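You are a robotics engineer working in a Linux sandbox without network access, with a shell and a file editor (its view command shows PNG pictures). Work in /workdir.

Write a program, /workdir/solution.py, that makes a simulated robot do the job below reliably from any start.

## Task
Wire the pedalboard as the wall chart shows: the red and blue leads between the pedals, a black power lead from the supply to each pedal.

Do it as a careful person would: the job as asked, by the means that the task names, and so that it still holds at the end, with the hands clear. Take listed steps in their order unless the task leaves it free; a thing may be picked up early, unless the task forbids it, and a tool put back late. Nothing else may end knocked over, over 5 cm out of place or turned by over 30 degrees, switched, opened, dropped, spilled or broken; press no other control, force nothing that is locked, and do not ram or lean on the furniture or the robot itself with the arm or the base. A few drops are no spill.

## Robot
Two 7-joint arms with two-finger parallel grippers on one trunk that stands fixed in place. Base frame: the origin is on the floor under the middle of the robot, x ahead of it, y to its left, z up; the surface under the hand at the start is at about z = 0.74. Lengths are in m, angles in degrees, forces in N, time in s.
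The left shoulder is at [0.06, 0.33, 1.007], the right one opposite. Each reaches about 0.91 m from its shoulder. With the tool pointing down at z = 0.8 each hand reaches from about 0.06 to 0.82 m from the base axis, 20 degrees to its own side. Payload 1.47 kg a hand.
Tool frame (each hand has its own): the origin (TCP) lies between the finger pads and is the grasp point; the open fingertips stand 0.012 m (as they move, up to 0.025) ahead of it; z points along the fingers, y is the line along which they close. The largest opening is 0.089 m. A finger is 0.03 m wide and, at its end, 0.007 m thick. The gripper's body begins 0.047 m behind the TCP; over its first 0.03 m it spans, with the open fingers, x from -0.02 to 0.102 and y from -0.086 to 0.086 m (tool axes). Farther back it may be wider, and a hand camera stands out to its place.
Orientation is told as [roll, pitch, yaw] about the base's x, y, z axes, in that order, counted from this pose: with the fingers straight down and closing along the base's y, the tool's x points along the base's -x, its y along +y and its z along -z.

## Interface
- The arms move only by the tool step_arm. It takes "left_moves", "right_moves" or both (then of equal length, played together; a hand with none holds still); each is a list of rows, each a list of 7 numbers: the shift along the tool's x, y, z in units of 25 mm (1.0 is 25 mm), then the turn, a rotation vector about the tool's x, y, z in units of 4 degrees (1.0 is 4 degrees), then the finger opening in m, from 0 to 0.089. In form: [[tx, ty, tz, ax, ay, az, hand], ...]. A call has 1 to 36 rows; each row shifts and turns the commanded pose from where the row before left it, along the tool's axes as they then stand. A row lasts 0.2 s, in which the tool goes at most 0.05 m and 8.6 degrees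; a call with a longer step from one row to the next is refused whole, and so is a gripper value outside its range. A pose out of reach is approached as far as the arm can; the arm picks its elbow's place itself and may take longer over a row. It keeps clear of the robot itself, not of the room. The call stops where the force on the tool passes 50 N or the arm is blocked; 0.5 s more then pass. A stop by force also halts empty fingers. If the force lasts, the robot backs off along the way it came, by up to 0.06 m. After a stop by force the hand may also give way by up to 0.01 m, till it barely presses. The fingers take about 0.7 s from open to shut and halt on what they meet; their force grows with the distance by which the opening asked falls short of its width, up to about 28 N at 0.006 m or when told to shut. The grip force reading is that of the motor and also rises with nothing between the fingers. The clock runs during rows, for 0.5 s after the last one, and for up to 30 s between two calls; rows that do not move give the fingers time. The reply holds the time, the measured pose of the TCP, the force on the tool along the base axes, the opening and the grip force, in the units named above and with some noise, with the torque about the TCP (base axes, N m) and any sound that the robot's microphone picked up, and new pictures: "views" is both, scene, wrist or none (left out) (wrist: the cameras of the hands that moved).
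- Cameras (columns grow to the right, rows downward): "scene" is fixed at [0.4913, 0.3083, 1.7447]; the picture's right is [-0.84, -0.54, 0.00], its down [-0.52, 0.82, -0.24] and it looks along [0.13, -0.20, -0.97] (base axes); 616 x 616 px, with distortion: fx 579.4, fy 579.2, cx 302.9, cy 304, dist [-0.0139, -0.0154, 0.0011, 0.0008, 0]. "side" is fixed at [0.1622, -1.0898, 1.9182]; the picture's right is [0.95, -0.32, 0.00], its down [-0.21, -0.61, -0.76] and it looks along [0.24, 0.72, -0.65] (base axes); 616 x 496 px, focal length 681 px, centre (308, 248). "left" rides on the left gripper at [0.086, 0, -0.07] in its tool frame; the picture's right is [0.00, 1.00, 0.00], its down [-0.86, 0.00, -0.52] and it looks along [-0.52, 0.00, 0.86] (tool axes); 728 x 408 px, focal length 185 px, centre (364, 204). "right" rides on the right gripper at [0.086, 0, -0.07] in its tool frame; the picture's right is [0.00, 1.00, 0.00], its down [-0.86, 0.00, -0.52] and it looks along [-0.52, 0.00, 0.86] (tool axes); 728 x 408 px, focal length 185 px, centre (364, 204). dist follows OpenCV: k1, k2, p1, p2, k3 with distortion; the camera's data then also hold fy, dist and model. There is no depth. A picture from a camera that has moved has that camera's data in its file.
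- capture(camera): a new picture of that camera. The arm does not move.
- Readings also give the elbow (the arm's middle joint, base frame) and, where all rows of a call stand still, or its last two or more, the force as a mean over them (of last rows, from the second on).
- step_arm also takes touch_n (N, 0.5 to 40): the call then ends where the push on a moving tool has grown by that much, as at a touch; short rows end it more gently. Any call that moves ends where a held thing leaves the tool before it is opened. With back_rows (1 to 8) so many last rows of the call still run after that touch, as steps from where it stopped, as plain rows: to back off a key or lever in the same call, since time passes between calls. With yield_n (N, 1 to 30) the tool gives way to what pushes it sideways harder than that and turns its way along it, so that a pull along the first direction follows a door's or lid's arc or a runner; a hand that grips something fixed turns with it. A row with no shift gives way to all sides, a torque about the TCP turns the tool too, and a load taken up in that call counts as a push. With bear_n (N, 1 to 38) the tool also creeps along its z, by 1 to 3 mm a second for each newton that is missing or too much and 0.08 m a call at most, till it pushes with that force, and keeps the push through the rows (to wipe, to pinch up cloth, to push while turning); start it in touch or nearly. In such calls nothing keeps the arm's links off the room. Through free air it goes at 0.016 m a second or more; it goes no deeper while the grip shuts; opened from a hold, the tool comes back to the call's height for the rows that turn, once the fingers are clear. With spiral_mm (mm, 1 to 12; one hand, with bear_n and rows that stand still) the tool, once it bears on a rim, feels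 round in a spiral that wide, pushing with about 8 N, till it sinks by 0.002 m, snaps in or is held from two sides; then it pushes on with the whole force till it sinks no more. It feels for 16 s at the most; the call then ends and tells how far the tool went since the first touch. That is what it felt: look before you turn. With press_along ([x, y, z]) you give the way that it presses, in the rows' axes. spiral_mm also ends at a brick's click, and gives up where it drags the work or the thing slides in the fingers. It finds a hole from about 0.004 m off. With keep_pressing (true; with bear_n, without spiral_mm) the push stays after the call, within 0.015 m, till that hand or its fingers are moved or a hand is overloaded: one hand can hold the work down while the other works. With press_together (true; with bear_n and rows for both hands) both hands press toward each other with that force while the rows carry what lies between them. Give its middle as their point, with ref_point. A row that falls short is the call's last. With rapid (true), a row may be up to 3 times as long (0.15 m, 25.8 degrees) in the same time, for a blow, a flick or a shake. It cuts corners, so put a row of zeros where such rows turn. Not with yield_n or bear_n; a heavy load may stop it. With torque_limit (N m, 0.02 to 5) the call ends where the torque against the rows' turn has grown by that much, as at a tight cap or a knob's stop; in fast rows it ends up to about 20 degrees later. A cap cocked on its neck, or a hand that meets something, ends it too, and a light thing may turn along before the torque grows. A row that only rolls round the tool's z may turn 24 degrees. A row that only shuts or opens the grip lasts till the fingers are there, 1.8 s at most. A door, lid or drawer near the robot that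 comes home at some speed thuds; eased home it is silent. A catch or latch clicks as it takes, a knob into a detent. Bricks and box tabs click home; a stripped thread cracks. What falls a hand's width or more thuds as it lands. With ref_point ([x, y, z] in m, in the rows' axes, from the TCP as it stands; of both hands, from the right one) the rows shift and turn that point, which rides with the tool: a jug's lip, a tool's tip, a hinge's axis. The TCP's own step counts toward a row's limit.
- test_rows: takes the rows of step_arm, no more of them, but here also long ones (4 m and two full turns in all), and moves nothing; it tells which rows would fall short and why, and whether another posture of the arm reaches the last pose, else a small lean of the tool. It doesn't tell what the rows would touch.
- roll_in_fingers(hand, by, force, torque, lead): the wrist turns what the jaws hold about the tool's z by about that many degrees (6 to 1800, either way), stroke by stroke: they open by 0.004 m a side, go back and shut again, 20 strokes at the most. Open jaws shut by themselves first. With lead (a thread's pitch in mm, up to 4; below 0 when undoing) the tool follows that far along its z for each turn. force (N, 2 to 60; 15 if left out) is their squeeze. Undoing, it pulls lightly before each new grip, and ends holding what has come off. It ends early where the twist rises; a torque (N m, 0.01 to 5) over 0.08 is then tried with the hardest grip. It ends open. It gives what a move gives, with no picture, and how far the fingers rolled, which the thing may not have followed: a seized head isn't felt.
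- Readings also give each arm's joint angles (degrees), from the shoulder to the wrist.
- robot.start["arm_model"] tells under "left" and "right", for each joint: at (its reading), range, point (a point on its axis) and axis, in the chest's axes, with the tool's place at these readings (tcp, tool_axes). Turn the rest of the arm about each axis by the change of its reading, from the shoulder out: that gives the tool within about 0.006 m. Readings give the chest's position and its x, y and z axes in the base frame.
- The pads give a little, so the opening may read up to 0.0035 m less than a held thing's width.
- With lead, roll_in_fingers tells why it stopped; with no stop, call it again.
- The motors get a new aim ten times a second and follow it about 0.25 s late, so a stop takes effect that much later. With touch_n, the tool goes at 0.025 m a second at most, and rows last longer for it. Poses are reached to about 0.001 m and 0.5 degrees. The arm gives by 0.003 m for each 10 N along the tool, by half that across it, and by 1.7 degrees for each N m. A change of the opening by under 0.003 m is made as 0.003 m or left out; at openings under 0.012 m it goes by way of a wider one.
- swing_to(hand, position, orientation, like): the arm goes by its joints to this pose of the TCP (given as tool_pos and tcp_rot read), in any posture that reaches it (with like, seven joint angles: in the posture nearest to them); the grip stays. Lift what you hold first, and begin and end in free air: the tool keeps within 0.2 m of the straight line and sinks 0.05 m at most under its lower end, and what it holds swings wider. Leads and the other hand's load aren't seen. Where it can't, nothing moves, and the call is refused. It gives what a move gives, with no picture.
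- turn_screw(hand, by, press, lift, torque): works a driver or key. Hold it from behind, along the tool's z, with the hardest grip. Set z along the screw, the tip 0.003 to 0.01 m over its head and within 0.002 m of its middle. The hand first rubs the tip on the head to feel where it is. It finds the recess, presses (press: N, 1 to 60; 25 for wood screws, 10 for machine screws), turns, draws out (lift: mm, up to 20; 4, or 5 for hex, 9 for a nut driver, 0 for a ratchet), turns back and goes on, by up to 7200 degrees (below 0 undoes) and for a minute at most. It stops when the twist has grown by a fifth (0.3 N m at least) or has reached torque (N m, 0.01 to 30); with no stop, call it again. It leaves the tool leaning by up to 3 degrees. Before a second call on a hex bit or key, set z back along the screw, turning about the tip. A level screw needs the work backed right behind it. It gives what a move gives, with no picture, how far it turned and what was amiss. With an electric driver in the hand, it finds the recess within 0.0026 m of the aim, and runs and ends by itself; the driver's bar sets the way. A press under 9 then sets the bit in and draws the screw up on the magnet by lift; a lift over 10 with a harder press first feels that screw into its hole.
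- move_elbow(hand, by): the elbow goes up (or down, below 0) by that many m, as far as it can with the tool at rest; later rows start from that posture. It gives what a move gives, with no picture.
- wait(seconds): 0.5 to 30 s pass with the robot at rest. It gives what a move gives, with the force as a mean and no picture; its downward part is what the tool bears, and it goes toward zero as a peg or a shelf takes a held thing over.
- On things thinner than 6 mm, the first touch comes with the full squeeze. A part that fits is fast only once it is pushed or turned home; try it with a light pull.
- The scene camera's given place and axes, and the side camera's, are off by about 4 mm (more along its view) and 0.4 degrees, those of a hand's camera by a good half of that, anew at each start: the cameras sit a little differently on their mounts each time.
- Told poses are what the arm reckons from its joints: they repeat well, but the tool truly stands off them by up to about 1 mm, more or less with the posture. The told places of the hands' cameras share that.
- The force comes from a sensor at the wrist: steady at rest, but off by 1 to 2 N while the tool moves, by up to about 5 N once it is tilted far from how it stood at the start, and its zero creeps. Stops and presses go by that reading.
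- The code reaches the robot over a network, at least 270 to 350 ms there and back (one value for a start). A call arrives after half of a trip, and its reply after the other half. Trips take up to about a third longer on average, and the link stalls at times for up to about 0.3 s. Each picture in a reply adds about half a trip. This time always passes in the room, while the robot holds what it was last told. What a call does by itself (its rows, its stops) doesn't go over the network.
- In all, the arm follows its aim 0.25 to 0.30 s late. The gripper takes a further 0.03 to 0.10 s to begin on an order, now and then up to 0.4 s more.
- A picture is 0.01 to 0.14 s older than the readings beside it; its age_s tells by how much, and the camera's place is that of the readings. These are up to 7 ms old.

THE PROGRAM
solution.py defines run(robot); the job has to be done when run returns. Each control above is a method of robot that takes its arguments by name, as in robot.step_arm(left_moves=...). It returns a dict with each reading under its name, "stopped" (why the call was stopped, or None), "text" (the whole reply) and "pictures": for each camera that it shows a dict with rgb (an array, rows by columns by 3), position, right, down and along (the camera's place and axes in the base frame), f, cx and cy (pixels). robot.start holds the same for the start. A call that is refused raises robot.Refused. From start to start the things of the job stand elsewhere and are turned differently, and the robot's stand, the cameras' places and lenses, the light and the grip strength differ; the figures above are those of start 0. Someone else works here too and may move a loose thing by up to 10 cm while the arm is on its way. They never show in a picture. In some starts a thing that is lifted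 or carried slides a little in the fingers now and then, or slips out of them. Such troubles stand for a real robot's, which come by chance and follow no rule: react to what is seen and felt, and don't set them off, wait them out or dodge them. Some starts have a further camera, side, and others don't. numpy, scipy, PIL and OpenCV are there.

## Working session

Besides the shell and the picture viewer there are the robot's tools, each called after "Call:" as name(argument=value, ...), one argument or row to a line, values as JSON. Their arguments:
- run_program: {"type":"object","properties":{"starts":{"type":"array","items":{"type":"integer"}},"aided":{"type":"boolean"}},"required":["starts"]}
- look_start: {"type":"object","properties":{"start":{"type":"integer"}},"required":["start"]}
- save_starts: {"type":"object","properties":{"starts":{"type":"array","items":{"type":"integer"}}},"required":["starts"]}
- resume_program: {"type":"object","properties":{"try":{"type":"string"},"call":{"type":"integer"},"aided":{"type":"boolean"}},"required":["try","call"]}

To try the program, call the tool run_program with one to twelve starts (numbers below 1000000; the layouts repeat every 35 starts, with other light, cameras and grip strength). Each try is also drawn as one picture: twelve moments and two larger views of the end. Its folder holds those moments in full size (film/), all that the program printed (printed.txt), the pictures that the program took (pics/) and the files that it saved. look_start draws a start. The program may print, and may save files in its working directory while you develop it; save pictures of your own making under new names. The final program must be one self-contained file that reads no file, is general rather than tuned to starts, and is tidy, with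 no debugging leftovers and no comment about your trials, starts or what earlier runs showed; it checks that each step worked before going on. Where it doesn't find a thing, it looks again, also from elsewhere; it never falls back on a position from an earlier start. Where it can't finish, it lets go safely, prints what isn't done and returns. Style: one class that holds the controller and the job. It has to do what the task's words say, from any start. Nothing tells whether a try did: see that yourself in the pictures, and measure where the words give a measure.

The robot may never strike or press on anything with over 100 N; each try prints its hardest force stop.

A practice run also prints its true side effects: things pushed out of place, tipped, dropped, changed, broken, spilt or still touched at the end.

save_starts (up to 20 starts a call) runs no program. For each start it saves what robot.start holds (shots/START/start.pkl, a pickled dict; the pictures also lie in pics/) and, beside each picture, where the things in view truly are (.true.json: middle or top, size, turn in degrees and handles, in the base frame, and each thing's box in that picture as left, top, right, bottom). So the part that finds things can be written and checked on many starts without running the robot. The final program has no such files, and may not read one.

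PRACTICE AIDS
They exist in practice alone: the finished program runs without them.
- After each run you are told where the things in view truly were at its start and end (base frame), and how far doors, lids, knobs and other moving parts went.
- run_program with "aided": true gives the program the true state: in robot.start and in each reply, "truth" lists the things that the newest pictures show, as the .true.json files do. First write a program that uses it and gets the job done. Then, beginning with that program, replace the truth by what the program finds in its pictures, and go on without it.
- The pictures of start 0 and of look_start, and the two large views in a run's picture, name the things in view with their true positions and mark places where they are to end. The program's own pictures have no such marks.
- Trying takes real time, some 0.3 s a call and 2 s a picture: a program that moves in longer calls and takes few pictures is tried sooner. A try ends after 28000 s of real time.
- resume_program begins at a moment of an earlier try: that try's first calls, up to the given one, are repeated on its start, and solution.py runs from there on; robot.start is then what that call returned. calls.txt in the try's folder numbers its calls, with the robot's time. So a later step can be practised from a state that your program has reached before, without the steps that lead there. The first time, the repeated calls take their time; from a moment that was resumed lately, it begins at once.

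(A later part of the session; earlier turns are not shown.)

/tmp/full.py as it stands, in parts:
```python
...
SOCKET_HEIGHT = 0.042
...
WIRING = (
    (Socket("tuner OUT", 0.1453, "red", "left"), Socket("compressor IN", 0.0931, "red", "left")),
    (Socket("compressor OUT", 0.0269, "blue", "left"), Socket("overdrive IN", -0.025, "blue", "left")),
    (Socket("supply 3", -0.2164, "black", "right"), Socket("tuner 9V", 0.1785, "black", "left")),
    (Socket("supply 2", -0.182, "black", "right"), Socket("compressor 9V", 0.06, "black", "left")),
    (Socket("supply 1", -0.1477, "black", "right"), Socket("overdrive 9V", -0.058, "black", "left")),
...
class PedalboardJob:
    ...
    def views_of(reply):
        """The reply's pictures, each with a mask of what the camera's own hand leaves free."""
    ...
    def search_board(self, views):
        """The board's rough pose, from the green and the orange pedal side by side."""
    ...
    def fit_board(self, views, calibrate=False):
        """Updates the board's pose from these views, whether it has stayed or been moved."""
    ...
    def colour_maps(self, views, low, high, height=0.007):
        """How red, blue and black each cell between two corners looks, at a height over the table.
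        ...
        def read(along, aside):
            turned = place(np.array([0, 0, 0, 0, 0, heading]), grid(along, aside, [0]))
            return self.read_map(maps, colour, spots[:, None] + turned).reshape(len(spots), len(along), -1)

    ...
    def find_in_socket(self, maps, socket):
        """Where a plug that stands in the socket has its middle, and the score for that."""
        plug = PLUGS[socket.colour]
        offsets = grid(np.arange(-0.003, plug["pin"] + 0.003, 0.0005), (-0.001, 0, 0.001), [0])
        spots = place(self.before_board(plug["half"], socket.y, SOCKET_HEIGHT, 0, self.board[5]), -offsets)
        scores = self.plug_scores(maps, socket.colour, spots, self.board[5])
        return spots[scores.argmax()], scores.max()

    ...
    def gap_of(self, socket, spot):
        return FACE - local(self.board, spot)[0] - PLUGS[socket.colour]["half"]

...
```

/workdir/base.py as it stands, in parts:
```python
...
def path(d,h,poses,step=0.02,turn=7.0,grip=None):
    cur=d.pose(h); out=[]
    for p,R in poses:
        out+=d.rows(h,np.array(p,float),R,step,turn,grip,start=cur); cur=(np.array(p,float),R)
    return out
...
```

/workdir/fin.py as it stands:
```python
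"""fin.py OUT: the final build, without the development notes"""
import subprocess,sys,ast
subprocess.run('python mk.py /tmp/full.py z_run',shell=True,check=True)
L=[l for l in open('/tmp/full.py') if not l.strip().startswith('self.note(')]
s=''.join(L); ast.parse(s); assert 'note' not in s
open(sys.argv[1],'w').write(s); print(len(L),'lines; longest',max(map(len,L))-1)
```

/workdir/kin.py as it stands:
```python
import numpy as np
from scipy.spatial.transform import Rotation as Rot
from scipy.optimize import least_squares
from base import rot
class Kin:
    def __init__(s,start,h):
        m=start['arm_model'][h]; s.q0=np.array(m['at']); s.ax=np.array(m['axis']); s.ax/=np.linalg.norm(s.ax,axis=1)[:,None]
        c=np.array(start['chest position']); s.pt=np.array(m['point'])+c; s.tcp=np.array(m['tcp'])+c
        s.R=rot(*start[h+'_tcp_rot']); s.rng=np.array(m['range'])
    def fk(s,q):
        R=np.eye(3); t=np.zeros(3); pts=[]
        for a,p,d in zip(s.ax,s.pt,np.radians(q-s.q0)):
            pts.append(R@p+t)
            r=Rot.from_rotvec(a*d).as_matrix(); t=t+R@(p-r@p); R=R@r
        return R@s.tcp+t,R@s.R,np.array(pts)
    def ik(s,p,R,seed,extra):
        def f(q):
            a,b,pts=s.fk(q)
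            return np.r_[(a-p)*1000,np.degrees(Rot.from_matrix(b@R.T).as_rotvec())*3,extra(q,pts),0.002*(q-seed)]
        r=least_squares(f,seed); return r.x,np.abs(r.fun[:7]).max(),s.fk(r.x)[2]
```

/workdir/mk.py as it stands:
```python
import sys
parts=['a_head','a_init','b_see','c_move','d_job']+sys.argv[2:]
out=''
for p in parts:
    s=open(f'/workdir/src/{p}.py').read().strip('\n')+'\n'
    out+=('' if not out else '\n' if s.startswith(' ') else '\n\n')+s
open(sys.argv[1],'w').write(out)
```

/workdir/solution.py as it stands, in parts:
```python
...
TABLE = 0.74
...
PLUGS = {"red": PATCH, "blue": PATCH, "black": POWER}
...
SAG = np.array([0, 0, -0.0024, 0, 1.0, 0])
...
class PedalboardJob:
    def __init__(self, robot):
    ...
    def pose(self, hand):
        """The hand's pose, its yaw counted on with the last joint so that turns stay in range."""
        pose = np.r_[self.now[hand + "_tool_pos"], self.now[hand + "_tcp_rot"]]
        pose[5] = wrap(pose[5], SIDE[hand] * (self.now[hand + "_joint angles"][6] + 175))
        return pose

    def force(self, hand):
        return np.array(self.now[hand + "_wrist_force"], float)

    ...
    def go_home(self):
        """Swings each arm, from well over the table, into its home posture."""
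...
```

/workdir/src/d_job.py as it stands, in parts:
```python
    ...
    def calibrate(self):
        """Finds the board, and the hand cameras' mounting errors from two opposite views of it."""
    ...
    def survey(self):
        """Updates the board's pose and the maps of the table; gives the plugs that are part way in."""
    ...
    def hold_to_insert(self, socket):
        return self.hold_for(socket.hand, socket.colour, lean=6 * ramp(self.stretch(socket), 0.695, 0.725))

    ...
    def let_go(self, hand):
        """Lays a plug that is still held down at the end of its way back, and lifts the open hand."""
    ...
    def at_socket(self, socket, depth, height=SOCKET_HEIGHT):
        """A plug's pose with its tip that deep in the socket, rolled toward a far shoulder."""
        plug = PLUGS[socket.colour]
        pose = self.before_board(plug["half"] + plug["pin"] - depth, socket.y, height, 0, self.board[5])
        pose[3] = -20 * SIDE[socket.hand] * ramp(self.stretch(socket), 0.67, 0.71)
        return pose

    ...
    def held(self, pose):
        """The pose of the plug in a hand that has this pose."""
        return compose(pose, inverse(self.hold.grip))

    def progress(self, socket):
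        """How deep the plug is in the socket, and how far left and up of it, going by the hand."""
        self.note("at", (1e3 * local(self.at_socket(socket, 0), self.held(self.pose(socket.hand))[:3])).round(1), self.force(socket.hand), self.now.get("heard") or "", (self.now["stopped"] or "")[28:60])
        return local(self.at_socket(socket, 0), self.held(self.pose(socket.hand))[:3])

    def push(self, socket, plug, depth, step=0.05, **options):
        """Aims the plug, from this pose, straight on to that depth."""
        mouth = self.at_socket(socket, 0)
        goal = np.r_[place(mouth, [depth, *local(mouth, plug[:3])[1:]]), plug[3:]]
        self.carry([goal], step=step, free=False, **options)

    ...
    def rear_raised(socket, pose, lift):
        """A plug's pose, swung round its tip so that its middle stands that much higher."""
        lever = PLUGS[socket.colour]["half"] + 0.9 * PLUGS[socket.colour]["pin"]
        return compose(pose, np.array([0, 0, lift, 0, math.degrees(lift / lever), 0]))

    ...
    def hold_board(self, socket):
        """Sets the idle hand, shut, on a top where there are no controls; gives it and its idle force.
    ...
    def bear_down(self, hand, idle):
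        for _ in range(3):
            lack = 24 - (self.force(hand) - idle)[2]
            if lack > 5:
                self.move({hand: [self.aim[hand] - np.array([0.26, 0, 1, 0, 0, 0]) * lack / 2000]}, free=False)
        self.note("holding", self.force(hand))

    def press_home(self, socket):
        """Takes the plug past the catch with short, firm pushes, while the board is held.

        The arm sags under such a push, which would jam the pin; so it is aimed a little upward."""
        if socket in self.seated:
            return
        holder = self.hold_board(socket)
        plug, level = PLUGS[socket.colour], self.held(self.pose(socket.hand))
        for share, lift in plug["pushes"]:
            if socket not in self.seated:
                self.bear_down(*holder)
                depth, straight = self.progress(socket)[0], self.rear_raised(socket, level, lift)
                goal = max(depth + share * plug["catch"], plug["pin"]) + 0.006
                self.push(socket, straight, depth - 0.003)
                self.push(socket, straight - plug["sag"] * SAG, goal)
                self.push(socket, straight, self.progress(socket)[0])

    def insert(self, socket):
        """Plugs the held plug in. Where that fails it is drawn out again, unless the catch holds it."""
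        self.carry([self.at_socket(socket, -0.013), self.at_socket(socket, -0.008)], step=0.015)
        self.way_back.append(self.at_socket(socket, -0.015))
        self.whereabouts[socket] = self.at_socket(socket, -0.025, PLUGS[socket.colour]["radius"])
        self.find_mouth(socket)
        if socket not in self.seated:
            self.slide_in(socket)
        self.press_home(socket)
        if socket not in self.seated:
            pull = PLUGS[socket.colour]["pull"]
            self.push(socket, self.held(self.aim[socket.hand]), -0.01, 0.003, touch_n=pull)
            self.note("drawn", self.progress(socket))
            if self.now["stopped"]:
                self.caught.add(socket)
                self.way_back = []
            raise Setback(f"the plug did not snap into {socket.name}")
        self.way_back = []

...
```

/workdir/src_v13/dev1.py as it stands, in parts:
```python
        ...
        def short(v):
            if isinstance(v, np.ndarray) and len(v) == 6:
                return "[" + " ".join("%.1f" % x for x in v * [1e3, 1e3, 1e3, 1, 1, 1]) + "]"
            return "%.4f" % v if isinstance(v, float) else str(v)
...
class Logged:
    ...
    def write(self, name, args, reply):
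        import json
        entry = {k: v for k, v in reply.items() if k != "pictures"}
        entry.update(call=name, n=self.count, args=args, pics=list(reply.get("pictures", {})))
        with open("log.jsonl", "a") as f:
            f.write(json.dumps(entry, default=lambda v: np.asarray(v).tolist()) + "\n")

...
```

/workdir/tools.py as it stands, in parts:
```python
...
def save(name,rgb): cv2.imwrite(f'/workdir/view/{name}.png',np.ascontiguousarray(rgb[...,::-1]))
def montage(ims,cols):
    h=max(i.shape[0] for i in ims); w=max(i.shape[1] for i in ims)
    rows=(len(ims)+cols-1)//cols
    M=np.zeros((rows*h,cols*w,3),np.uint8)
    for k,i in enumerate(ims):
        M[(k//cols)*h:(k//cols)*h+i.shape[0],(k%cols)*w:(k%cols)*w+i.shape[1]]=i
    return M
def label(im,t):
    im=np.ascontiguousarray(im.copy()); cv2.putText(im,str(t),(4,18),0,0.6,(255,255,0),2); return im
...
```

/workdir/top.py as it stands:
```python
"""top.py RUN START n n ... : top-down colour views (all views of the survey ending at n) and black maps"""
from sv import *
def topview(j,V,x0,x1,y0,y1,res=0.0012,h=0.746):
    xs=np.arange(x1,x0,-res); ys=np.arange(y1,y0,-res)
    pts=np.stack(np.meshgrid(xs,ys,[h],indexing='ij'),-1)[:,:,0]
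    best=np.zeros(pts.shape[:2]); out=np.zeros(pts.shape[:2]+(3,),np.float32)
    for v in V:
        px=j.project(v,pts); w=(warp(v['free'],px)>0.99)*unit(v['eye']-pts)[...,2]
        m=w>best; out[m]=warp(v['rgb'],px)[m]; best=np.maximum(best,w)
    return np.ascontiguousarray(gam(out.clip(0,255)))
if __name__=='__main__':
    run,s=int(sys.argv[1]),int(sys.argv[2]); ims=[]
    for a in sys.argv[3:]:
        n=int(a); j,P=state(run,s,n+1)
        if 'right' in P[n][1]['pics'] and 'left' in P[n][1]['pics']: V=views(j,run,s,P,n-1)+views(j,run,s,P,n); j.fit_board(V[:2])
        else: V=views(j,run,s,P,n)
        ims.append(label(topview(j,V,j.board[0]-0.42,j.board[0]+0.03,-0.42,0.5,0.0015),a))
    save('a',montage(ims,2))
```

```bash
cd /workdir; cat > gp.py <<'E'
"""gp.py RUN START... : the patch plugs' gaps in each survey of a run without logs, and a close view of the last"""
from top import *
import os
run=int(sys.argv[1]); ims=[]
for s in map(int,sys.argv[2:]):
    d=f'runs/{run:03d}_start{s}/pics/'
    K=sorted({f.split('_')[0] for f in os.listdir(d)},key=int)
    both=[k for k in K if os.path.exists(d+k+'_left.png') and os.path.exists(d+k+'_right.png')]
    j=J()
    def V(k): return j.views_of(dict(left_grip_width=0.089,right_grip_width=0.089,pictures={c:rp(run,s,f'{k}_{c}') for c in ('left','right')}))
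    j.board=j.search_board(V(both[0])); j.fit_board(V(both[1])+V(both[2]),True)
    print(s)
    for k in both[3::2]:
        W=V(k); j.fit_board(W)
        maps=j.colour_maps(W,j.board[:2]-0.3,j.board[:2]+0.3,SOCKET_HEIGHT)
        R=[(j.gap_of(so,j.find_in_socket(maps,so)[0]),j.find_in_socket(maps,so)[1]) for l in WIRING for so in l]
        print(' ',k,np.round(j.board[[0,1,5]]*[1e3,1e3,1],1),' '.join('%4.1f'%(1e3*g) if sc>0.4 else '   -' for g,sc in R))
    ims.append(label(topview(j,W,j.board[0]-0.12,j.board[0]-0.045,j.board[1]-0.08,j.board[1]+0.2,0.00022,0.782),str(s)))
save('a',montage(ims,1))
E
python gp.py 49 455000 665019; grep -n -i -E "stop|limit" runs/049_start455000/calls.txt runs/049_start665019/calls.txt | head; python lg.py 46 719 118 127; python lg.py 46 722 81 90
```

```text
455000
  013 [727.8  91.6   2.8]    -    -    -    -    -    -    -    -    -    -
  049 [727.9  91.5   2.7]  6.0    -    -    -    -    -    -    -    -    -
  082 [727.7  91.6   3. ]  3.5  3.5    -    -    -    -    -    -    -    -
  115 [728.2  91.4   2.9]  4.0  4.0  4.0    -    -    -    -    -    -    -
  146 [727.9  91.8   2.9]  5.0  4.5  4.0  6.5    -    -    -    -    -    -
  180 [728.5  91.5   3.2]  3.5  4.0  4.0  6.5  3.0    -    -    -    -    -
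  209 [728.9  91.5   3. ]  3.5  3.5  4.0  7.0  2.5  3.5    -    -    -    -
  242 [729.3  91.8   3.3]  4.0  3.5  3.5  6.5  3.0  3.0  4.0    -    -    -
  270 [729.6  91.4   3.3]  4.0  3.5  3.5  7.0  3.0  2.5  3.0  4.0    -    -
  305 [730.8  91.5   3.8]  4.0  3.5  4.0  6.5  3.5  2.5  3.5  7.0  3.5    -
  334 [730.5  92.1   3.6]  4.5  4.0  3.5  6.5  2.5  3.0  3.0  4.5  3.0  5.0
665019
  013 [629.   98.2  -4.1]    -    -    -    -    -    -    -    -    -    -
  048 [629.2  98.1  -4.3]  5.0    -    -    -    -    -    -    -    -    -
  083 [628.5  98.5  -4.1]  3.0  3.5    -    -    -    -    -    -    -    -
  115 [630.   98.   -4.4]    -  4.5  7.5    -    -    -    -    -    -    -
  146 [628.9  98.2  -4.1]  4.0    -  5.0  3.5    -    -    -    -    -    -
  182 [632.4  97.6  -3.5]  4.0  4.0  7.0  4.5  4.0    -    -    -    -    -
  211 [632.4  97.5  -3.8]    -  3.5  6.5  3.5  2.5  4.0    -    -    -    -
  244 [633.4  97.3  -3.1]  3.5  3.5  5.5  4.0  3.5 -1.0  4.5    -    -    -
  272 [633.4  97.3  -3.2]  3.5  4.5  5.5  4.0  3.0 -0.5  3.0  3.0    -    -
  304 [634.1  97.4  -3.4]    -  4.0  6.5  4.0  3.5  4.0  3.5  4.5  4.0    -
  332 [633.7  97.3  -3.2]  4.0  4.5  6.0  4.0  3.0    -  4.0  4.0  4.0  4.5
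118 307 step_ 7 R [529, 81, 802] [0, 0, 176] F [-1, 0, -1] J7 -15 e 70 c 69 6 (right hand): the force on the tool changed by as much as  
119 308 step_ 1 R [529, 81, 802] [0, 0, 176] F [1, 0, -1] J7 -15 e 70 c 69  
120 309 step_ 1 R [529, 81, 802] [0, 0, 176] F [2, 0, -1] J7 -15 e 70 c 69  
       holding [-4.3 -2.9 21.4]
       at [14.1 -0.  -0.5] [ 2.  -0.1 -0.9]
121 310 step_ 1 L [526, 81, 802] [0, 0, 176] F [3, -1, -1] J7 -16 e 70 c 69  
122 312 step_ 1 L [542, 80, 802] [0, -1, 176] F [-2, 0, 1] J7 -15 e 73 c 72 1 (right hand): the force on the tool passed its limit at 50 SNAP
       at [26.4  0.2 -1. ] [-1.5  0.4  0.8] snap ): the force on the tool passed
123 313 step_ 1 L [542, 80, 801] [1, 0, 176] F [-1, 0, -1] J7 -15 e 73 c 72  
124 314 step_ 1 L [542, 79, 802] [1, 0, 176] F [0, 0, 0] J7 -15 e 73 c 71  
125 316 step_ 6 L [543, 79, 940] [0, 0, 176] F [0, 0, 0] J7 -10 e 98 c 93  
126 319 step_ 6 R [543, 79, 940] [0, 0, 176] F [0, 0, 0] J7 -10 e 97 c 93  
127 320 swing 0  [580, 311, 980] [0, 0, -180] F [0, 0, 0] J7 -27 e 163 c 182  
81 184 step_ 1 R [620, 254, 800] [0, 0, -176] F [1, 0, -1] J7 -23 e 124 c 140  
82 185 step_ 1 R [620, 254, 800] [0, 0, -176] F [2, 0, -1] J7 -23 e 124 c 139  
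83 186 step_ 1 R [620, 254, 800] [0, 0, -176] F [2, 0, -1] J7 -23 e 124 c 139  
       holding [-2.3 -3.5 21.4]
       at [18.   0.8 -0.3] [ 2.2  0.  -1. ]
84 187 step_ 1 L [619, 254, 800] [0, 1, -176] F [8, 0, 0] J7 -23 e 124 c 139  
85 189 step_ 1 L [626, 254, 798] [0, 0, -176] F [8, 0, 0] J7 -22 e 126 c 142 1 (right hand): the force on the tool passed its limit at 50 SNAP
       at [24.1  0.9 -2. ] [7.5 0.2 0.3] snap ): the force on the tool passed
86 190 step_ 1 L [625, 254, 799] [0, 0, -176] F [9, 1, -2] J7 -22 e 128 c 143  
87 191 step_ 1 L [625, 254, 799] [0, 0, -176] F [0, 0, 0] J7 -22 e 128 c 143  
88 194 step_ 7 L [623, 254, 941] [0, 0, -176] F [0, 0, 0] J7 -17 e 151 c 164  
89 196 step_ 6 R [623, 254, 941] [0, 0, -176] F [0, 0, 0] J7 -17 e 151 c 164  
90 198 swing 0  [580, 310, 980] [0, 0, -180] F [0, 0, 0] J7 -27 e 163 c 182  
```

View /workdir/view/a.png

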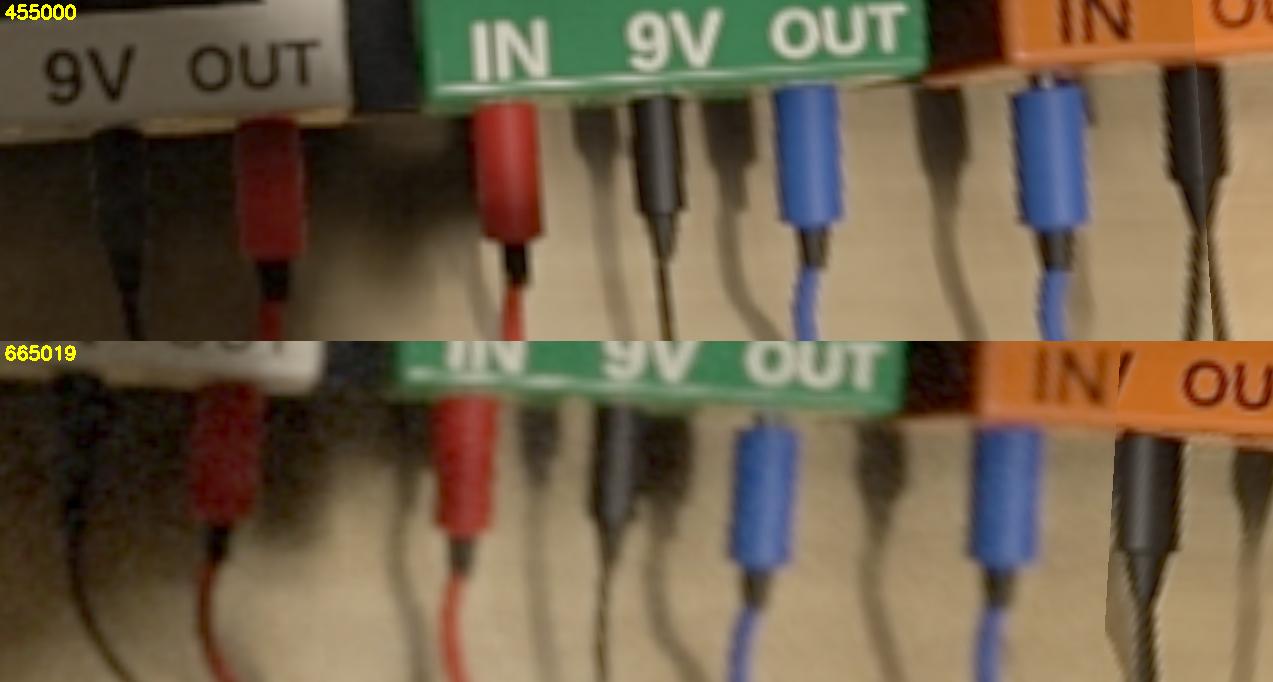

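```bash
cd /workdir; python - <<'E'
import glob,re,numpy as np
# depth right after the pushing call that snapped, and at the end of the hold
rows=[]
for f in sorted(glob.glob('runs/04*/notes.txt')):
    name=None
    L=open(f).read().splitlines()
    for i,l in enumerate(L):
        w=l.split()
        if w[2]=='socket': name=' '.join(w[3:])
        if w[2]=='at' and ' snap' in l:
            d=float(re.findall(r'\[\s*([-0-9.]+)',l)[0]); F=float(re.findall(r'\[\s*([-0-9.]+)',l)[1])
            rows.append((name,d,F,f.split('/')[1],'STOP' if 'passed' in l else ''))
P=[r for r in rows if r[0] in('tuner OUT','compressor IN','compressor OUT','overdrive IN')]
Q=[r for r in rows if r not in P]
for T in (P,Q):
    print(len(T),np.percentile([r[1] for r in T],[0,5,25,50,75,100]).round(1),np.percentile([r[2] for r in T],[0,5,25,50,75,100]).round(1))
    print([r for r in T if r[4]])
E
python lg.py 46 704 76 90 | cut -c1-170
```

```text
121 [24.1 26.8 27.9 29.2 30.  39.1] [-24.9 -19.9 -16.6 -14.5 -12.2   7.5]
[('compressor IN', 27.5, 1.2, '041_start339', 'STOP'), ('overdrive IN', 26.4, -1.5, '046_start719', 'STOP'), ('compressor IN', 24.1, 7.5, '046_start722', 'STOP')]
177 [ 4.4  6.3  7.4  8.1  9.4 13.3] [-25.3 -20.5 -17.3 -15.2 -11.7   4. ]
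[('compressor 9V', 5.5, 0.5, '040_start444', 'STOP'), ('compressor 9V', 7.2, -1.3, '042_start523', 'STOP')]
76 191 step_ 7 R [578, 114, 803] [0, 0, 177] F [0, 0, -1] J7 -15 e 91 c 92 6 (right hand): the force on the tool changed by as much as  
77 192 step_ 1 R [578, 114, 803] [0, 0, 177] F [2, 0, -1] J7 -15 e 92 c 93  
78 193 step_ 1 R [578, 114, 803] [0, 0, 177] F [2, 1, -2] J7 -15 e 92 c 93  
       holding [-6.1 -3.4 21.8]
       at [15.8  0.2  0.4] [ 1.9  0.6 -1.5]
79 194 step_ 1 L [575, 114, 803] [0, 0, 177] F [3, 0, -2] J7 -15 e 92 c 92  
80 195 step_ 1 L [590, 113, 803] [0, 0, 177] F [-17, 3, 2] J7 -14 e 94 c 95  SNAP
       at [27.5  0.2 -0.1] [-17.1   2.6   1.9] snap
81 196 step_ 1 L [590, 113, 803] [0, 0, 177] F [3, 0, -3] J7 -14 e 95 c 96  
82 198 step_ 1 L [589, 113, 803] [0, 0, 177] F [0, 0, 0] J7 -14 e 95 c 96  
83 200 step_ 6 L [589, 113, 940] [0, 0, 177] F [0, 0, 0] J7 -9 e 121 c 118  
84 203 step_ 7 R [590, 113, 940] [0, 0, 177] F [0, 0, 0] J7 -9 e 121 c 118  
85 204 swing 0  [580, 311, 980] [0, 0, -180] F [-1, 0, 0] J7 -27 e 165 c 184  
86 208 swing 0  [581, 310, 980] [0, 0, 180] F [0, 0, 0] J7 -27 e 164 c 182  
87 210 step_ 8 LR [521, 260, 953] [0, 5, -180] F [0, 0, 0] J7 -26 e 128 c 145  
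       fit [(116, 0.45, 2.0, 0.0), (120, 0.46, 2.0, 0.0)]
88 212 step_ 3 LR [429, 186, 953] [0, 5, 180] F [0, 0, 0] J7 -18 e 109 c 118  
       sockets [673.5 81.6 740.0 0.0 0.0 -3.2] 4/0.44 3/0.79 4/0.71
       socket overdrive IN
       plan [411.5 58.0 747.0 0.0 0.0 204.0] left [  0.   0. 180.] True
89 216 step_ 7 R [429, 186, 953] [0, 5, -180] F [0, 0, 0] J7 -18 e 110 c 118  
90 219 step_ 9 L [417, 60, 840] [0, 0, 114] F [0, 0, 0] J7 -66 e 119 c 109  
```

```bash
cd /workdir; nproc; cat > gp2.py <<'E'
from top import *
import os,glob,re,multiprocessing as mp
def one(a):
    run,s=a; cv2.setNumThreads(1)
    d=f'runs/{run:03d}_start{s}/pics/'
    K=sorted({f.split('_')[0] for f in os.listdir(d)},key=int)
    both=[k for k in K if os.path.exists(d+k+'_left.png') and os.path.exists(d+k+'_right.png')]
    j=J()
    def V(k): return j.views_of(dict(left_grip_width=0.089,right_grip_width=0.089,pictures={c:rp(run,s,f'{k}_{c}') for c in ('left','right')}))
    try:
        j.board=j.search_board(V(both[0])); j.fit_board(V(both[1])+V(both[2]),True); G=[]
        for k in both[3::2][-6:]:
            W=V(k); j.fit_board(W)
            maps=j.colour_maps(W,j.board[:2]-0.3,j.board[:2]+0.3,SOCKET_HEIGHT)
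            R=[j.find_in_socket(maps,so) for l in WIRING for so in l]
            G.append([1e3*j.gap_of(so,p) if sc>0.4 else np.nan for so,(p,sc) in zip([so for l in WIRING for so in l],R)])
        return run,s,np.nanmedian(G,0),np.array(G)
    except Exception as e: return run,s,np.full(10,np.nan),None
if __name__=='__main__':
    import warnings,pickle; warnings.simplefilter('ignore')
    A=[tuple(map(int,re.findall(r'(\d+)_start(\d+)',f)[0])) for f in sorted(glob.glob('runs/04[46789]_start*'))]
    with mp.Pool(os.cpu_count()) as p: R=p.map(one,A,1)
    pickle.dump(R,open('/tmp/gaps.pkl','wb'))
    for run,s,g,_ in R:
        if np.nanmax(g[:4])>4.6 or np.nanmax(g[4:])>5.6: print(run,s,g.round(1).tolist())
    print(len(R),np.nanmedian([r[2] for r in R],0))
E
export OMP_NUM_THREADS=1 OPENBLAS_NUM_THREADS=1; time timeout 500 python gp2.py 2>&1 | tail -40
```

```text
2
44 703 [4.0, 3.5, 4.0, 3.5, 2.5, 6.0, 4.7, 4.0, 4.3, 4.5]
44 724 [5.0, 4.5, 4.0, 4.5, 3.0, 4.0, 4.0, 5.0, 4.3, 6.5]
44 730 [5.0, 4.0, 4.0, 4.0, 3.0, 3.0, 4.0, 4.5, 4.0, 5.5]
46 707 [4.3, 4.0, 4.5, 4.5, 3.0, 4.0, 4.2, 5.0, 4.0, 6.5]
46 710 [5.5, 4.5, 4.5, 4.5, 3.3, 4.0, 3.7, 4.5, 4.0, 5.5]
46 728 [4.7, 4.5, 4.5, 4.0, 4.0, 4.0, 4.5, 4.5, 4.8, 4.0]
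46 731 [3.5, 3.5, 3.5, 4.0, 2.5, 3.5, 4.0, 4.0, 4.0, 6.5]
47 705 [5.0, 4.5, 4.0, 4.5, 2.8, 3.5, 4.0, 4.0, 4.5, 5.0]
47 711 [3.5, 3.5, 3.7, 3.5, 3.0, 4.2, 3.5, 4.0, 5.8, 4.5]
47 717 [4.0, 3.5, 3.8, 4.3, 3.2, 4.0, 3.7, 4.5, 6.5, 3.5]
47 720 [4.5, 4.0, 3.5, 3.5, 2.5, 3.5, 3.5, 6.5, 3.7, 5.5]
47 726 [5.5, 4.5, 4.5, 4.0, 3.5, 3.7, 4.5, 3.5, 4.5, 4.5]
47 729 [5.0, 4.3, 4.5, 4.5, 3.2, 4.0, 4.3, 5.5, 4.3, 6.0]
47 732 [4.3, 4.0, 4.0, 4.5, 2.7, 4.0, 5.2, 4.5, nan, 6.0]
48 140012 [4.5, 4.0, 4.0, 4.0, 3.0, 2.5, 3.5, 4.5, 4.5, 6.0]
49 350030 [4.3, 3.5, 4.0, 4.0, 3.2, 3.5, 4.3, 4.0, 6.2, 3.5]
49 455000 [3.5, 3.7, 3.8, 6.5, 3.0, 3.0, 3.3, 4.5, 3.0, 5.0]
49 525007 [4.5, 4.5, 4.5, 4.5, 3.5, 4.5, 5.8, 4.5, 6.0, 5.0]
49 665019 [3.7, 4.0, 6.2, 4.0, 3.2, 4.0, 3.7, 4.0, 4.0, 4.5]
49 735025 [4.0, 3.3, 3.0, 3.7, 2.5, 3.3, 7.0, 4.0, 4.5, 5.5]
60 [4.   4.   4.   4.   3.   3.5  3.75 4.   4.12 4.5 ]
real	2m6.795s
user	4m3.579s
sys	0m4.415s
```

```bash
cd /workdir; python - <<'E'
from lg import *
for run,s,n in ((46,719,122),(46,722,85),(41,339,74),(40,444,259),(42,523,276),(40,444,63)):
    G=L(run,s); print(run,s)
    for e in G:
        if n-1<=e['n']<=n+1:
            print(' ',e['n'],'L',np.round(np.array(e['left_tool_pos'])*1e3,1),np.round(e['left_wrist_force']),'R',np.round(np.array(e['right_tool_pos'])*1e3,1),np.round(e['right_wrist_force']),e.get('heard'),(e['stopped'] or '')[60:260])
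E
for s in 455000 665019; do echo $s; sed -n '88,130p' runs/049_start$s/calls.txt | awk '{printf "%s:%s:%s ", $1,$2,substr($4,1,2)}'; echo; done
```

```text
46 719
  121 L [526.3  81.2 802.1] [ 3. -1. -1.] R [ 589.1 -114.1  828.5] [-4. -3. 22.] None 
  122 L [541.8  79.8 801.7] [-2.  0.  1.] R [ 589.4 -114.7  828.7] [ 0. -0.  0.] snap its limit at 50 N (the readings are from after the stop); the commanded pose is now the measured one
  123 L [541.6  79.8 801.4] [-1.  0. -1.] R [ 589.7 -114.4  828.6] [ 0. -0.  0.] None 
46 722
  84 L [619.4 253.8 799.7] [8. 0. 0.] R [702.3   6.8 828.4] [-3. -4. 22.] None 
  85 L [625.5 254.3 798.1] [8. 0. 0.] R [702.6   7.1 829.1] [ 1. -0.  2.] snap its limit at 50 N (the readings are from after the stop); the commanded pose is now the measured one
  86 L [625.1 254.2 798.6] [ 9.  1. -2.] R [702.7   7.  829.1] [-0. -1.  3.] None 
41 339
  73 L [653.2 262.6 802.4] [ 2.  1. -2.] R [742.5  17.  828.2] [-2. -3. 20.] None 
  74 L [669.3 264.  802.2] [ 1.  0. -1.] R [741.9  17.2 829.1] [0. 0. 0.] snap its limit at 50 N (the readings are from after the stop); the commanded pose is now the measured one
  75 L [669.3 264.  802.2] [0. 0. 0.] R [742.6  17.3 829. ] [-1. -0.  2.] None 
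40 444
  258 L [680.2 232.8 803.4] [-1. -1. -1.] R [752.1  14.1 827.7] [-4. -5. 20.] None 
  259 L [691.5 233.4 802.6] [ 0. -1.  0.] R [752.9  14.8 828.3] [-1. -1.  2.] snap its limit at 50 N (the readings are from after the stop); the commanded pose is now the measured one
  260 L [691.3 233.4 802.4] [ 3.  1. -0.] R [753.   14.8 828.3] [-1. -1.  2.] None 
42 523
  275 L [612.6 186.1 803.1] [-1.  0. -1.] R [702.6 -25.6 829.3] [-5. -3. 22.] None 
  276 L [622.9 187.7 802.9] [-1.  0. -1.] R [702.4 -25.7 830. ] [-2. -0.  3.] snap its limit at 50 N (the readings are from after the stop); the commanded pose is now the measured one
  277 L [622.5 187.6 802.6] [-1.  0. -1.] R [702.5 -25.7 830. ] [-2. -0.  3.] None 
40 444
  62 L [672.2 264.5 801.2] [10.  2. -2.] R [741.3  15.  827.5] [-1. -3. 20.] None 
  63 L [675.3 265.2 801.3] [-0.  1.  1.] R [741.9  15.  828.4] [-2. -1.  2.] None its limit at 50 N (the readings are from after the stop); the commanded pose is now the measured one
  64 L [675.2 265.1 801.1] [2. 2. 2.] R [742.   14.9 828.4] [-1. -0.  3.] None 
455000
88:205.1:sw 89:207.3:st 90:209.6:st 91:212.4:st 92:215.1:st 93:218.7:st 94:220.4:st 95:224.6:st 96:226.1:st 97:230.7:st 98:234.2:st 99:236.4:st 100:239.1:st 101:240.1:st 102:241.9:st 103:245.9:st 104:247.8:st 105:248.9:st 106:250.0:st 107:251.1:st 108:252.3:st 109:253.4:st 110:255.1:st 111:257.2:st 112:259.3:st 113:261.1:sw 114:264.3:sw 115:266.4:st 116:268.7:st 117:271.9:st 118:273.7:st 119:277.3:st 120:278.6:st 121:282.9:st 122:284.3:st 123:285.9:st 124:287.8:st 125:288.1:ca 126:292.6:st 127:292.9:ca 128:296.6:st 129:298.8:st 130:300.6:st 
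665019
88:224.0:sw 89:226.6:st 90:229.6:st 91:233.4:st 92:236.3:st 93:240.6:st 94:242.1:st 95:246.4:st 96:247.8:st 97:251.8:st 98:254.6:st 99:256.9:st 100:259.6:st 101:260.7:st 102:262.7:st 103:267.0:st 104:269.0:st 105:270.2:st 106:271.4:st 107:272.5:st 108:273.6:st 109:274.7:st 110:276.9:st 111:280.0:st 112:283.1:st 113:284.6:sw 114:288.1:sw 115:290.6:st 116:294.0:st 117:297.4:st 118:299.5:st 119:303.7:st 120:305.1:st 121:309.4:st 122:310.7:st 123:312.2:st 124:314.3:st 125:314.6:ca 126:319.1:st 127:319.6:ca 128:323.3:st 129:323.7:ca 130:327.3:st 
```

```bash
cd /workdir; python - <<'E'
from lg import *
for run,s,n in ((46,719,122),(46,722,85),(41,339,74),(40,444,259),(42,523,276),(46,704,80)):
    G=L(run,s); T={e['n']:e['time_s'] for e in G}
    print(run,s,[('*' if k==n else '')+'%.1f'%(T[k]-T[k-1]) for k in range(n-5,n+5)])
for s in (455000,665019):
    C=[l.split() for l in open(f'runs/049_start{s}/calls.txt')]
    print(s,' '.join('%s:%s'%(c[0],'SW' if c[3][:2]=='sw' else '%.1f'%(float(c[1])-float(p[1]))) for p,c in zip(C[10:114],C[11:114])))
E
cat mkres.py; sed -n 1,60p src/dev1.py
```

```text
"""mkres.py N [steps]: dev build that resumes with the first N sockets seated"""
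import sys,subprocess
n=int(sys.argv[1]); steps=int(sys.argv[2]) if len(sys.argv)>2 else 60
open('src/res.py','w').write(f'''

def run(robot):
    job = PedalboardJob(Logged(robot))
    job.go_home(); job.calibrate()
    for socket in [s for lead in WIRING for s in lead][:{n}]:
        job.seated.add(socket); job.tries[socket] = 1
        job.whereabouts[socket] = job.at_socket(socket, -0.025, PLUGS[socket.colour]["radius"])
    job.repeat(job.advance, {steps}); job.go_home()
    print(sorted(s.name for s in job.seated))
''')
subprocess.run('python mk.py solution.py dev1 res',shell=True)
    def note(self, *what):
        def short(v):
            if isinstance(v, np.ndarray) and len(v) == 6:
                return "[" + " ".join("%.1f" % x for x in v * [1e3, 1e3, 1e3, 1, 1, 1]) + "]"
            return "%.4f" % v if isinstance(v, float) else str(v)
        with open("notes.txt", "a") as f:
            f.write("%d t=%.0f " % (self.robot.count, self.now["time_s"]) + " ".join(map(short, what)) + "\n")


class Logged:
    def __init__(self, robot):
        self.inner, self.start, self.Refused, self.count = robot, robot.start, robot.Refused, 0
        self.write("start", {}, robot.start)

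    def write(self, name, args, reply):
        import json
        entry = {k: v for k, v in reply.items() if k != "pictures"}
        entry.update(call=name, n=self.count, args=args, pics=list(reply.get("pictures", {})))
        with open("log.jsonl", "a") as f:
            f.write(json.dumps(entry, default=lambda v: np.asarray(v).tolist()) + "\n")

    def __getattr__(self, name):
        def call(**args):
            reply = getattr(self.inner, name)(**args)
            self.count += 1
            self.write(name, args, reply)
            return reply
        return call


def run(robot):
    job = PedalboardJob(Logged(robot))
    job.work()
    print("time", job.now["time_s"])Traceback (most recent call last):
  File "<stdin>", line 3, in <module>
KeyError: 'time_s'
```

```bash
cd /workdir; python - <<'E'
from lg import *
for run,s,n in ((46,719,122),(46,722,85),(41,339,74),(40,444,259),(42,523,276),(46,704,80)):
    G=L(run,s); T={e['n']:e['time_s'] for e in G if 'time_s' in e}
    print(run,s,[('*' if k==n else '')+'%.1f'%(T[k]-T[k-1]) for k in range(n-5,n+5)])
for s in (455000,665019):
    C=[l.split() for l in open(f'runs/049_start{s}/calls.txt')]
    print(s,' '.join('%s:%s'%(c[0],'SW' if c[3][:2]=='sw' else '%.1f'%(float(c[1])-float(p[1]))) for p,c in zip(C[10:114],C[11:114])))
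E
ls runs/049_start455000/film runs/049_start665019/film
```

```text
46 719 ['4.3', '2.0', '1.1', '1.1', '1.0', '*1.4', '1.3', '1.3', '2.1', '2.3']
46 722 ['2.0', '1.0', '1.0', '1.0', '1.1', '*1.3', '1.0', '1.7', '2.2', '2.9']
41 339 ['1.9', '1.0', '1.1', '1.1', '1.0', '*1.4', '1.0', '1.3', '2.8', '2.1']
40 444 ['1.9', '1.0', '1.1', '1.1', '1.0', '*1.3', '1.0', '1.3', '2.0', '2.6']
42 523 ['1.9', '1.1', '1.0', '1.1', '1.0', '*1.4', '1.0', '1.3', '2.0', '2.2']
46 704 ['4.1', '1.9', '1.1', '1.0', '1.1', '*1.0', '1.0', '2.1', '2.0', '3.1']
455000 12:1.8 13:3.6 14:1.4 15:4.2 16:1.7 17:5.7 18:2.2 19:2.3 20:2.4 21:1.1 22:2.0 23:3.9 24:1.9 25:1.0 26:1.1 27:1.1 28:1.0 29:1.1 30:1.1 31:1.2 32:2.1 33:2.3 34:SW 35:SW 36:2.2 37:3.2 38:3.3 39:2.4 40:3.6 41:1.6 42:4.3 43:1.2 44:3.9 45:2.7 46:2.2 47:2.6 48:1.0 49:1.9 50:4.0 51:1.9 52:1.1 53:1.0 54:1.1 55:1.1 56:1.0 57:1.3 58:2.1 59:2.2 60:SW 61:SW 62:3.1 63:2.9 64:2.8 65:2.1 66:3.6 67:1.4 68:4.3 69:1.3 70:2.8 71:2.2 72:2.2 73:2.7 74:1.0 75:1.8 76:4.7 77:2.0 78:1.1 79:1.1 80:1.0 81:1.1 82:1.1 83:1.0 84:2.2 85:2.0 86:3.1 87:SW 88:SW 89:2.2 90:2.3 91:2.8 92:2.7 93:3.6 94:1.7 95:4.2 96:1.5 97:4.6 98:3.5 99:2.2 100:2.7 101:1.0 102:1.8 103:4.0 104:1.9 105:1.1 106:1.1 107:1.1 108:1.2 109:1.1 110:1.7 111:2.1 112:2.1 113:SW 114:SW
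665019 12:1.7 13:3.7 14:1.4 15:4.3 16:1.3 17:5.8 18:2.6 19:2.3 20:2.4 21:1.1 22:1.9 23:4.0 24:2.2 25:1.1 26:1.1 27:1.2 28:1.1 29:1.3 30:1.3 31:2.9 32:2.4 33:SW 34:SW 35:2.6 36:2.6 37:4.0 38:3.1 39:3.5 40:1.7 41:4.4 42:1.3 43:3.6 44:2.7 45:2.4 46:1.9 47:11.0 48:1.1 49:1.5 50:4.9 51:2.1 52:1.1 53:1.2 54:1.1 55:1.3 56:1.1 57:1.7 58:2.1 59:2.3 60:SW 61:SW 62:2.5 63:2.2 64:3.6 65:1.9 66:3.7 67:1.4 68:4.3 69:1.3 70:2.5 71:2.5 72:2.3 73:2.1 74:4.2 75:1.1 76:1.6 77:4.1 78:2.0 79:1.2 80:1.1 81:1.1 82:1.4 83:1.1 84:1.8 85:2.3 86:2.1 87:SW 88:SW 89:2.6 90:3.0 91:3.8 92:2.9 93:4.3 94:1.5 95:4.3 96:1.4 97:4.0 98:2.8 99:2.3 100:2.7 101:1.1 102:2.0 103:4.3 104:2.0 105:1.2 106:1.2 107:1.1 108:1.1 109:1.1 110:2.2 111:3.1 112:3.1 113:SW 114:SW
runs/049_start455000/film:
00_0s.png
01_28s.png
02_68s.png
03_92s.png
04_123s.png
05_156s.png
06_219s.png
07_274s.png
08_347s.png
09_436s.png
10_602s.png
11_694s.png

runs/049_start665019/film:
00_0s.png
01_30s.png
02_56s.png
03_96s.png
04_136s.png
05_173s.png
06_216s.png
07_271s.png
08_343s.png
09_490s.png
10_605s.png
11_725s.png
```

```bash
cd /workdir; cp -r src src_v14; python - <<'E'
from ed import *
s=open('src/d_job.py').read()
a=s.index('    def press_home(self, socket):'); b=s.index('    def insert(self, socket):')
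s=s[:a]+'''    def thrust(self, socket, straight, farther):
        """A short, firm push, that much farther in or else to the end; tells whether it was cut short.

        The arm sags under such a push, which would jam the pin; so it is aimed a little upward."""
        plug, depth = PLUGS[socket.colour], self.progress(socket)[0]
        self.push(socket, straight, depth - 0.003)
        self.push(socket, straight - plug["sag"] * SAG, max(depth + farther, plug["pin"]) + 0.006)
        cut_short = bool(self.now["stopped"])
        self.push(socket, straight, self.progress(socket)[0])
        return cut_short

    def press_home(self, socket):
        """Takes the plug past the catch while the board is held.

        A push that is cut short may leave a plug proud even after its snap, so it is made again."""
        if socket in self.seated:
            return
        holder = self.hold_board(socket)
        plug, level, cut_short = PLUGS[socket.colour], self.held(self.pose(socket.hand)), False
        for share, lift in plug["pushes"]:
            if socket not in self.seated:
                self.bear_down(*holder)
                cut_short = self.thrust(socket, self.rear_raised(socket, level, lift), share * plug["catch"])
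        for _ in range(2):
            if cut_short and socket in self.seated:
                self.bear_down(*holder)
                cut_short = self.thrust(socket, level, 0.0)

'''+s[b:]
open('src/d_job.py','w').write(s)
open('src/res.py','w').write('''

def run(robot):
    job = PedalboardJob.__new__(PedalboardJob)
    job.search_board = lambda views: np.array([0.6290, 0.0983, TABLE, 0, 0, -4.2])
    job.__init__(Logged(robot))
    del job.search_board
    print("start:", robot.start["stopped"], robot.start.get("heard"))
    job.opening = dict(left=0.0, right=0.0)
    sockets = [s for lead in WIRING for s in lead][:3]
    socket = job.socket = sockets[2]
    job.seated = set(sockets)
    job.hold = job.hold_to_insert(socket)
    level = job.held(job.pose("left"))
    level[3:] = job.at_socket(socket, 0)[3:]
    job.push(socket, level, job.progress(socket)[0])
    job.bear_down("right", job.force("right"))
    print("cut short", job.thrust(socket, level, 0.0))
    job.progress(socket)
    job.let_go("left")
    job.go_home(); job.calibrate()
    for s in sockets: job.tries[s] = 1
    job.survey(); job.survey(); job.go_home()
    print(open("notes.txt").read())
''')
E
python mk.py solution.py dev1 res; python -c "import ast;ast.parse(open('/workdir/solution.py').read())"
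```

```text
(no output)
```

Call:
resume_program(
  try="049_start665019",
  call=82,
)

```text
start 665019: the program ran to its end; ended at 272 s after 23 calls; force stops 1, the hardest at 50 N; side effects: none; picture: runs/050_start665019/film.png
truly, at the start (base frame, m): red patch lead middle [0.465, 0.3, 0.744]; red patch plug middle [0.466, 0.408, 0.747], turned -3.0 degrees; red patch plug middle [0.464, 0.192, 0.747], turned -6.0 degrees; blue patch lead middle [0.472, -0.032, 0.744]; blue patch plug middle [0.465, 0.076, 0.747], turned 1.0 degrees; blue patch plug middle [0.478, -0.139, 0.747], turned -2.0 degrees; power lead middle [0.434, 0.132, 0.742]; power plug middle [0.424, 0.388, 0.746], turned 2.0 degrees; power plug middle [0.442, -0.123, 0.746], turned -178.0 degrees; power lead middle [0.339, 0.097, 0.742]; power plug middle [0.372, 0.341, 0.746], turned -1.0 degrees; power plug middle [0.299, -0.143, 0.746], turned -167.0 degrees; power lead middle [0.324, 0.016, 0.743]; power plug middle [0.342, 0.267, 0.746], turned -24.0 degrees; power plug middle [0.303, -0.238, 0.746], turned 170.0 degrees; pedalboard middle [0.628, 0.096, 0.778], turned -94.0 degrees
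truly, at the end (base frame, m): red patch lead middle [0.504, 0.222, 0.777]; red patch plug middle [0.569, 0.196, 0.782], turned 86.0 degrees; red patch plug middle [0.573, 0.248, 0.782], turned 89.0 degrees; blue patch lead middle [0.459, 0.123, 0.766]; blue patch plug middle [0.564, 0.13, 0.782], turned 86.0 degrees; blue patch plug middle [0.36, 0.086, 0.748], turned -166.0 degrees; power lead middle [0.408, 0.133, 0.742]; power plug middle [0.419, 0.387, 0.746], turned -16.0 degrees; power plug middle [0.439, -0.12, 0.746], turned -169.0 degrees; power lead middle [0.335, 0.098, 0.742]; power plug middle [0.374, 0.344, 0.746], turned 4.0 degrees; power plug middle [0.3, -0.146, 0.746], turned -167.0 degrees; power lead middle [0.315, 0.016, 0.743]; power plug middle [0.344, 0.268, 0.746], turned -22.0 degrees; power plug middle [0.304, -0.239, 0.746], turned -10.0 degrees; polishing cloth middle [0.498, -0.315, 0.752], its own corners [[0.448, -0.215, 0.742], [0.392, -0.39, 0.741], [0.596, -0.408, 0.741], [0.589, -0.222, 0.741]], 44% lying open
start: stopped in row 1 (right hand): the force on the tool passed its limit at 50 N (the readings are from after the stop); the commanded pose is now the measured one snap
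cut short False
0 t=211 at [24.  -0.4  0.3] [ 7.7  0.  -3.1] snap ): the force on the tool passed 
3 t=214 holding [-4.5 -3.5 24.2]
3 t=214 at [23.6 -0.5  0.2] [ 8.9  0.4 -4.1]  
5 t=216 at [27.5 -0.3  0.3] [-11.5   2.8   1.7]  
6 t=218 at [27.3 -0.2  0.1] [ 8.8  0.2 -4.1]  
13 t=239 fit [(408, 0.55, -3.0, 1.0), (406, 0.55, -3.0, 1.0)]
13 t=239 calibrated [626.4 99.0 740.0 0.0 0.0 -4.4] [-4.1 -0.4 -4.7 0.0 -0.0 0.0] [0.4 0.4 -0.6 0.0 0.0 -0.0]
16 t=251 fit [(100, 0.38, 3.0, -1.0), (103, 0.39, 3.0, -1.0)]
17 t=254 sockets [629.8 98.5 740.0 0.0 0.0 -4.3] 4/0.30 5/0.56 4/0.79
20 t=263 fit [(101, 0.39, -1.0, 0.0), (104, 0.4, -1.0, 0.0)]
21 t=265 sockets [628.8 98.8 740.0 0.0 0.0 -4.2] 3/0.61 3/0.37 3/0.89
```

```bash
cd /workdir; python fin.py solution.py && python lint.py solution.py; diff final_049.py solution.py; grep -n -E "open\(|note|print\(" solution.py; tail -5 solution.py
```

```text
1231 lines; longest 112
unused global run
unused def run
unused def __init__
unused local search_board row
undefined []
1079,1080c1079,1080
<     def press_home(self, socket):
<         """Takes the plug past the catch with short, firm pushes, while the board is held.
---
>     def thrust(self, socket, straight, farther):
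>         """A short, firm push, that much farther in or else to the end; tells whether it was cut short.
1082a1083,1093
>         plug, depth = PLUGS[socket.colour], self.progress(socket)[0]
>         self.push(socket, straight, depth - 0.003)
>         self.push(socket, straight - plug["sag"] * SAG, max(depth + farther, plug["pin"]) + 0.006)
>         cut_short = bool(self.now["stopped"])
>         self.push(socket, straight, self.progress(socket)[0])
>         return cut_short
> 
>     def press_home(self, socket):
>         """Takes the plug past the catch while the board is held.
> 
>         A push that is cut short may leave a plug proud even after its snap, so it is made again."""
1086c1097
<         plug, level = PLUGS[socket.colour], self.held(self.pose(socket.hand))
---
>         plug, level, cut_short = PLUGS[socket.colour], self.held(self.pose(socket.hand)), False
1090,1094c1101,1105
<                 depth, straight = self.progress(socket)[0], self.rear_raised(socket, level, lift)
<                 goal = max(depth + share * plug["catch"], plug["pin"]) + 0.006
<                 self.push(socket, straight, depth - 0.003)
<                 self.push(socket, straight - plug["sag"] * SAG, goal)
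<                 self.push(socket, straight, self.progress(socket)[0])
---
>                 cut_short = self.thrust(socket, self.rear_raised(socket, level, lift), share * plug["catch"])
>         for _ in range(2):
>             if cut_short and socket in self.seated:
>                 self.bear_down(*holder)
>                 cut_short = self.thrust(socket, level, 0.0)
1216:                print(f"Setback: {setback}")
1225:            print("Not done: no plug is home in", ", ".join(missing))
1227:            print("All ten plugs are home." if checked else "Not done: the last check of the plugs.")
            print("All ten plugs are home." if checked else "Not done: the last check of the plugs.")


def run(robot):
    PedalboardJob(robot).work()
```

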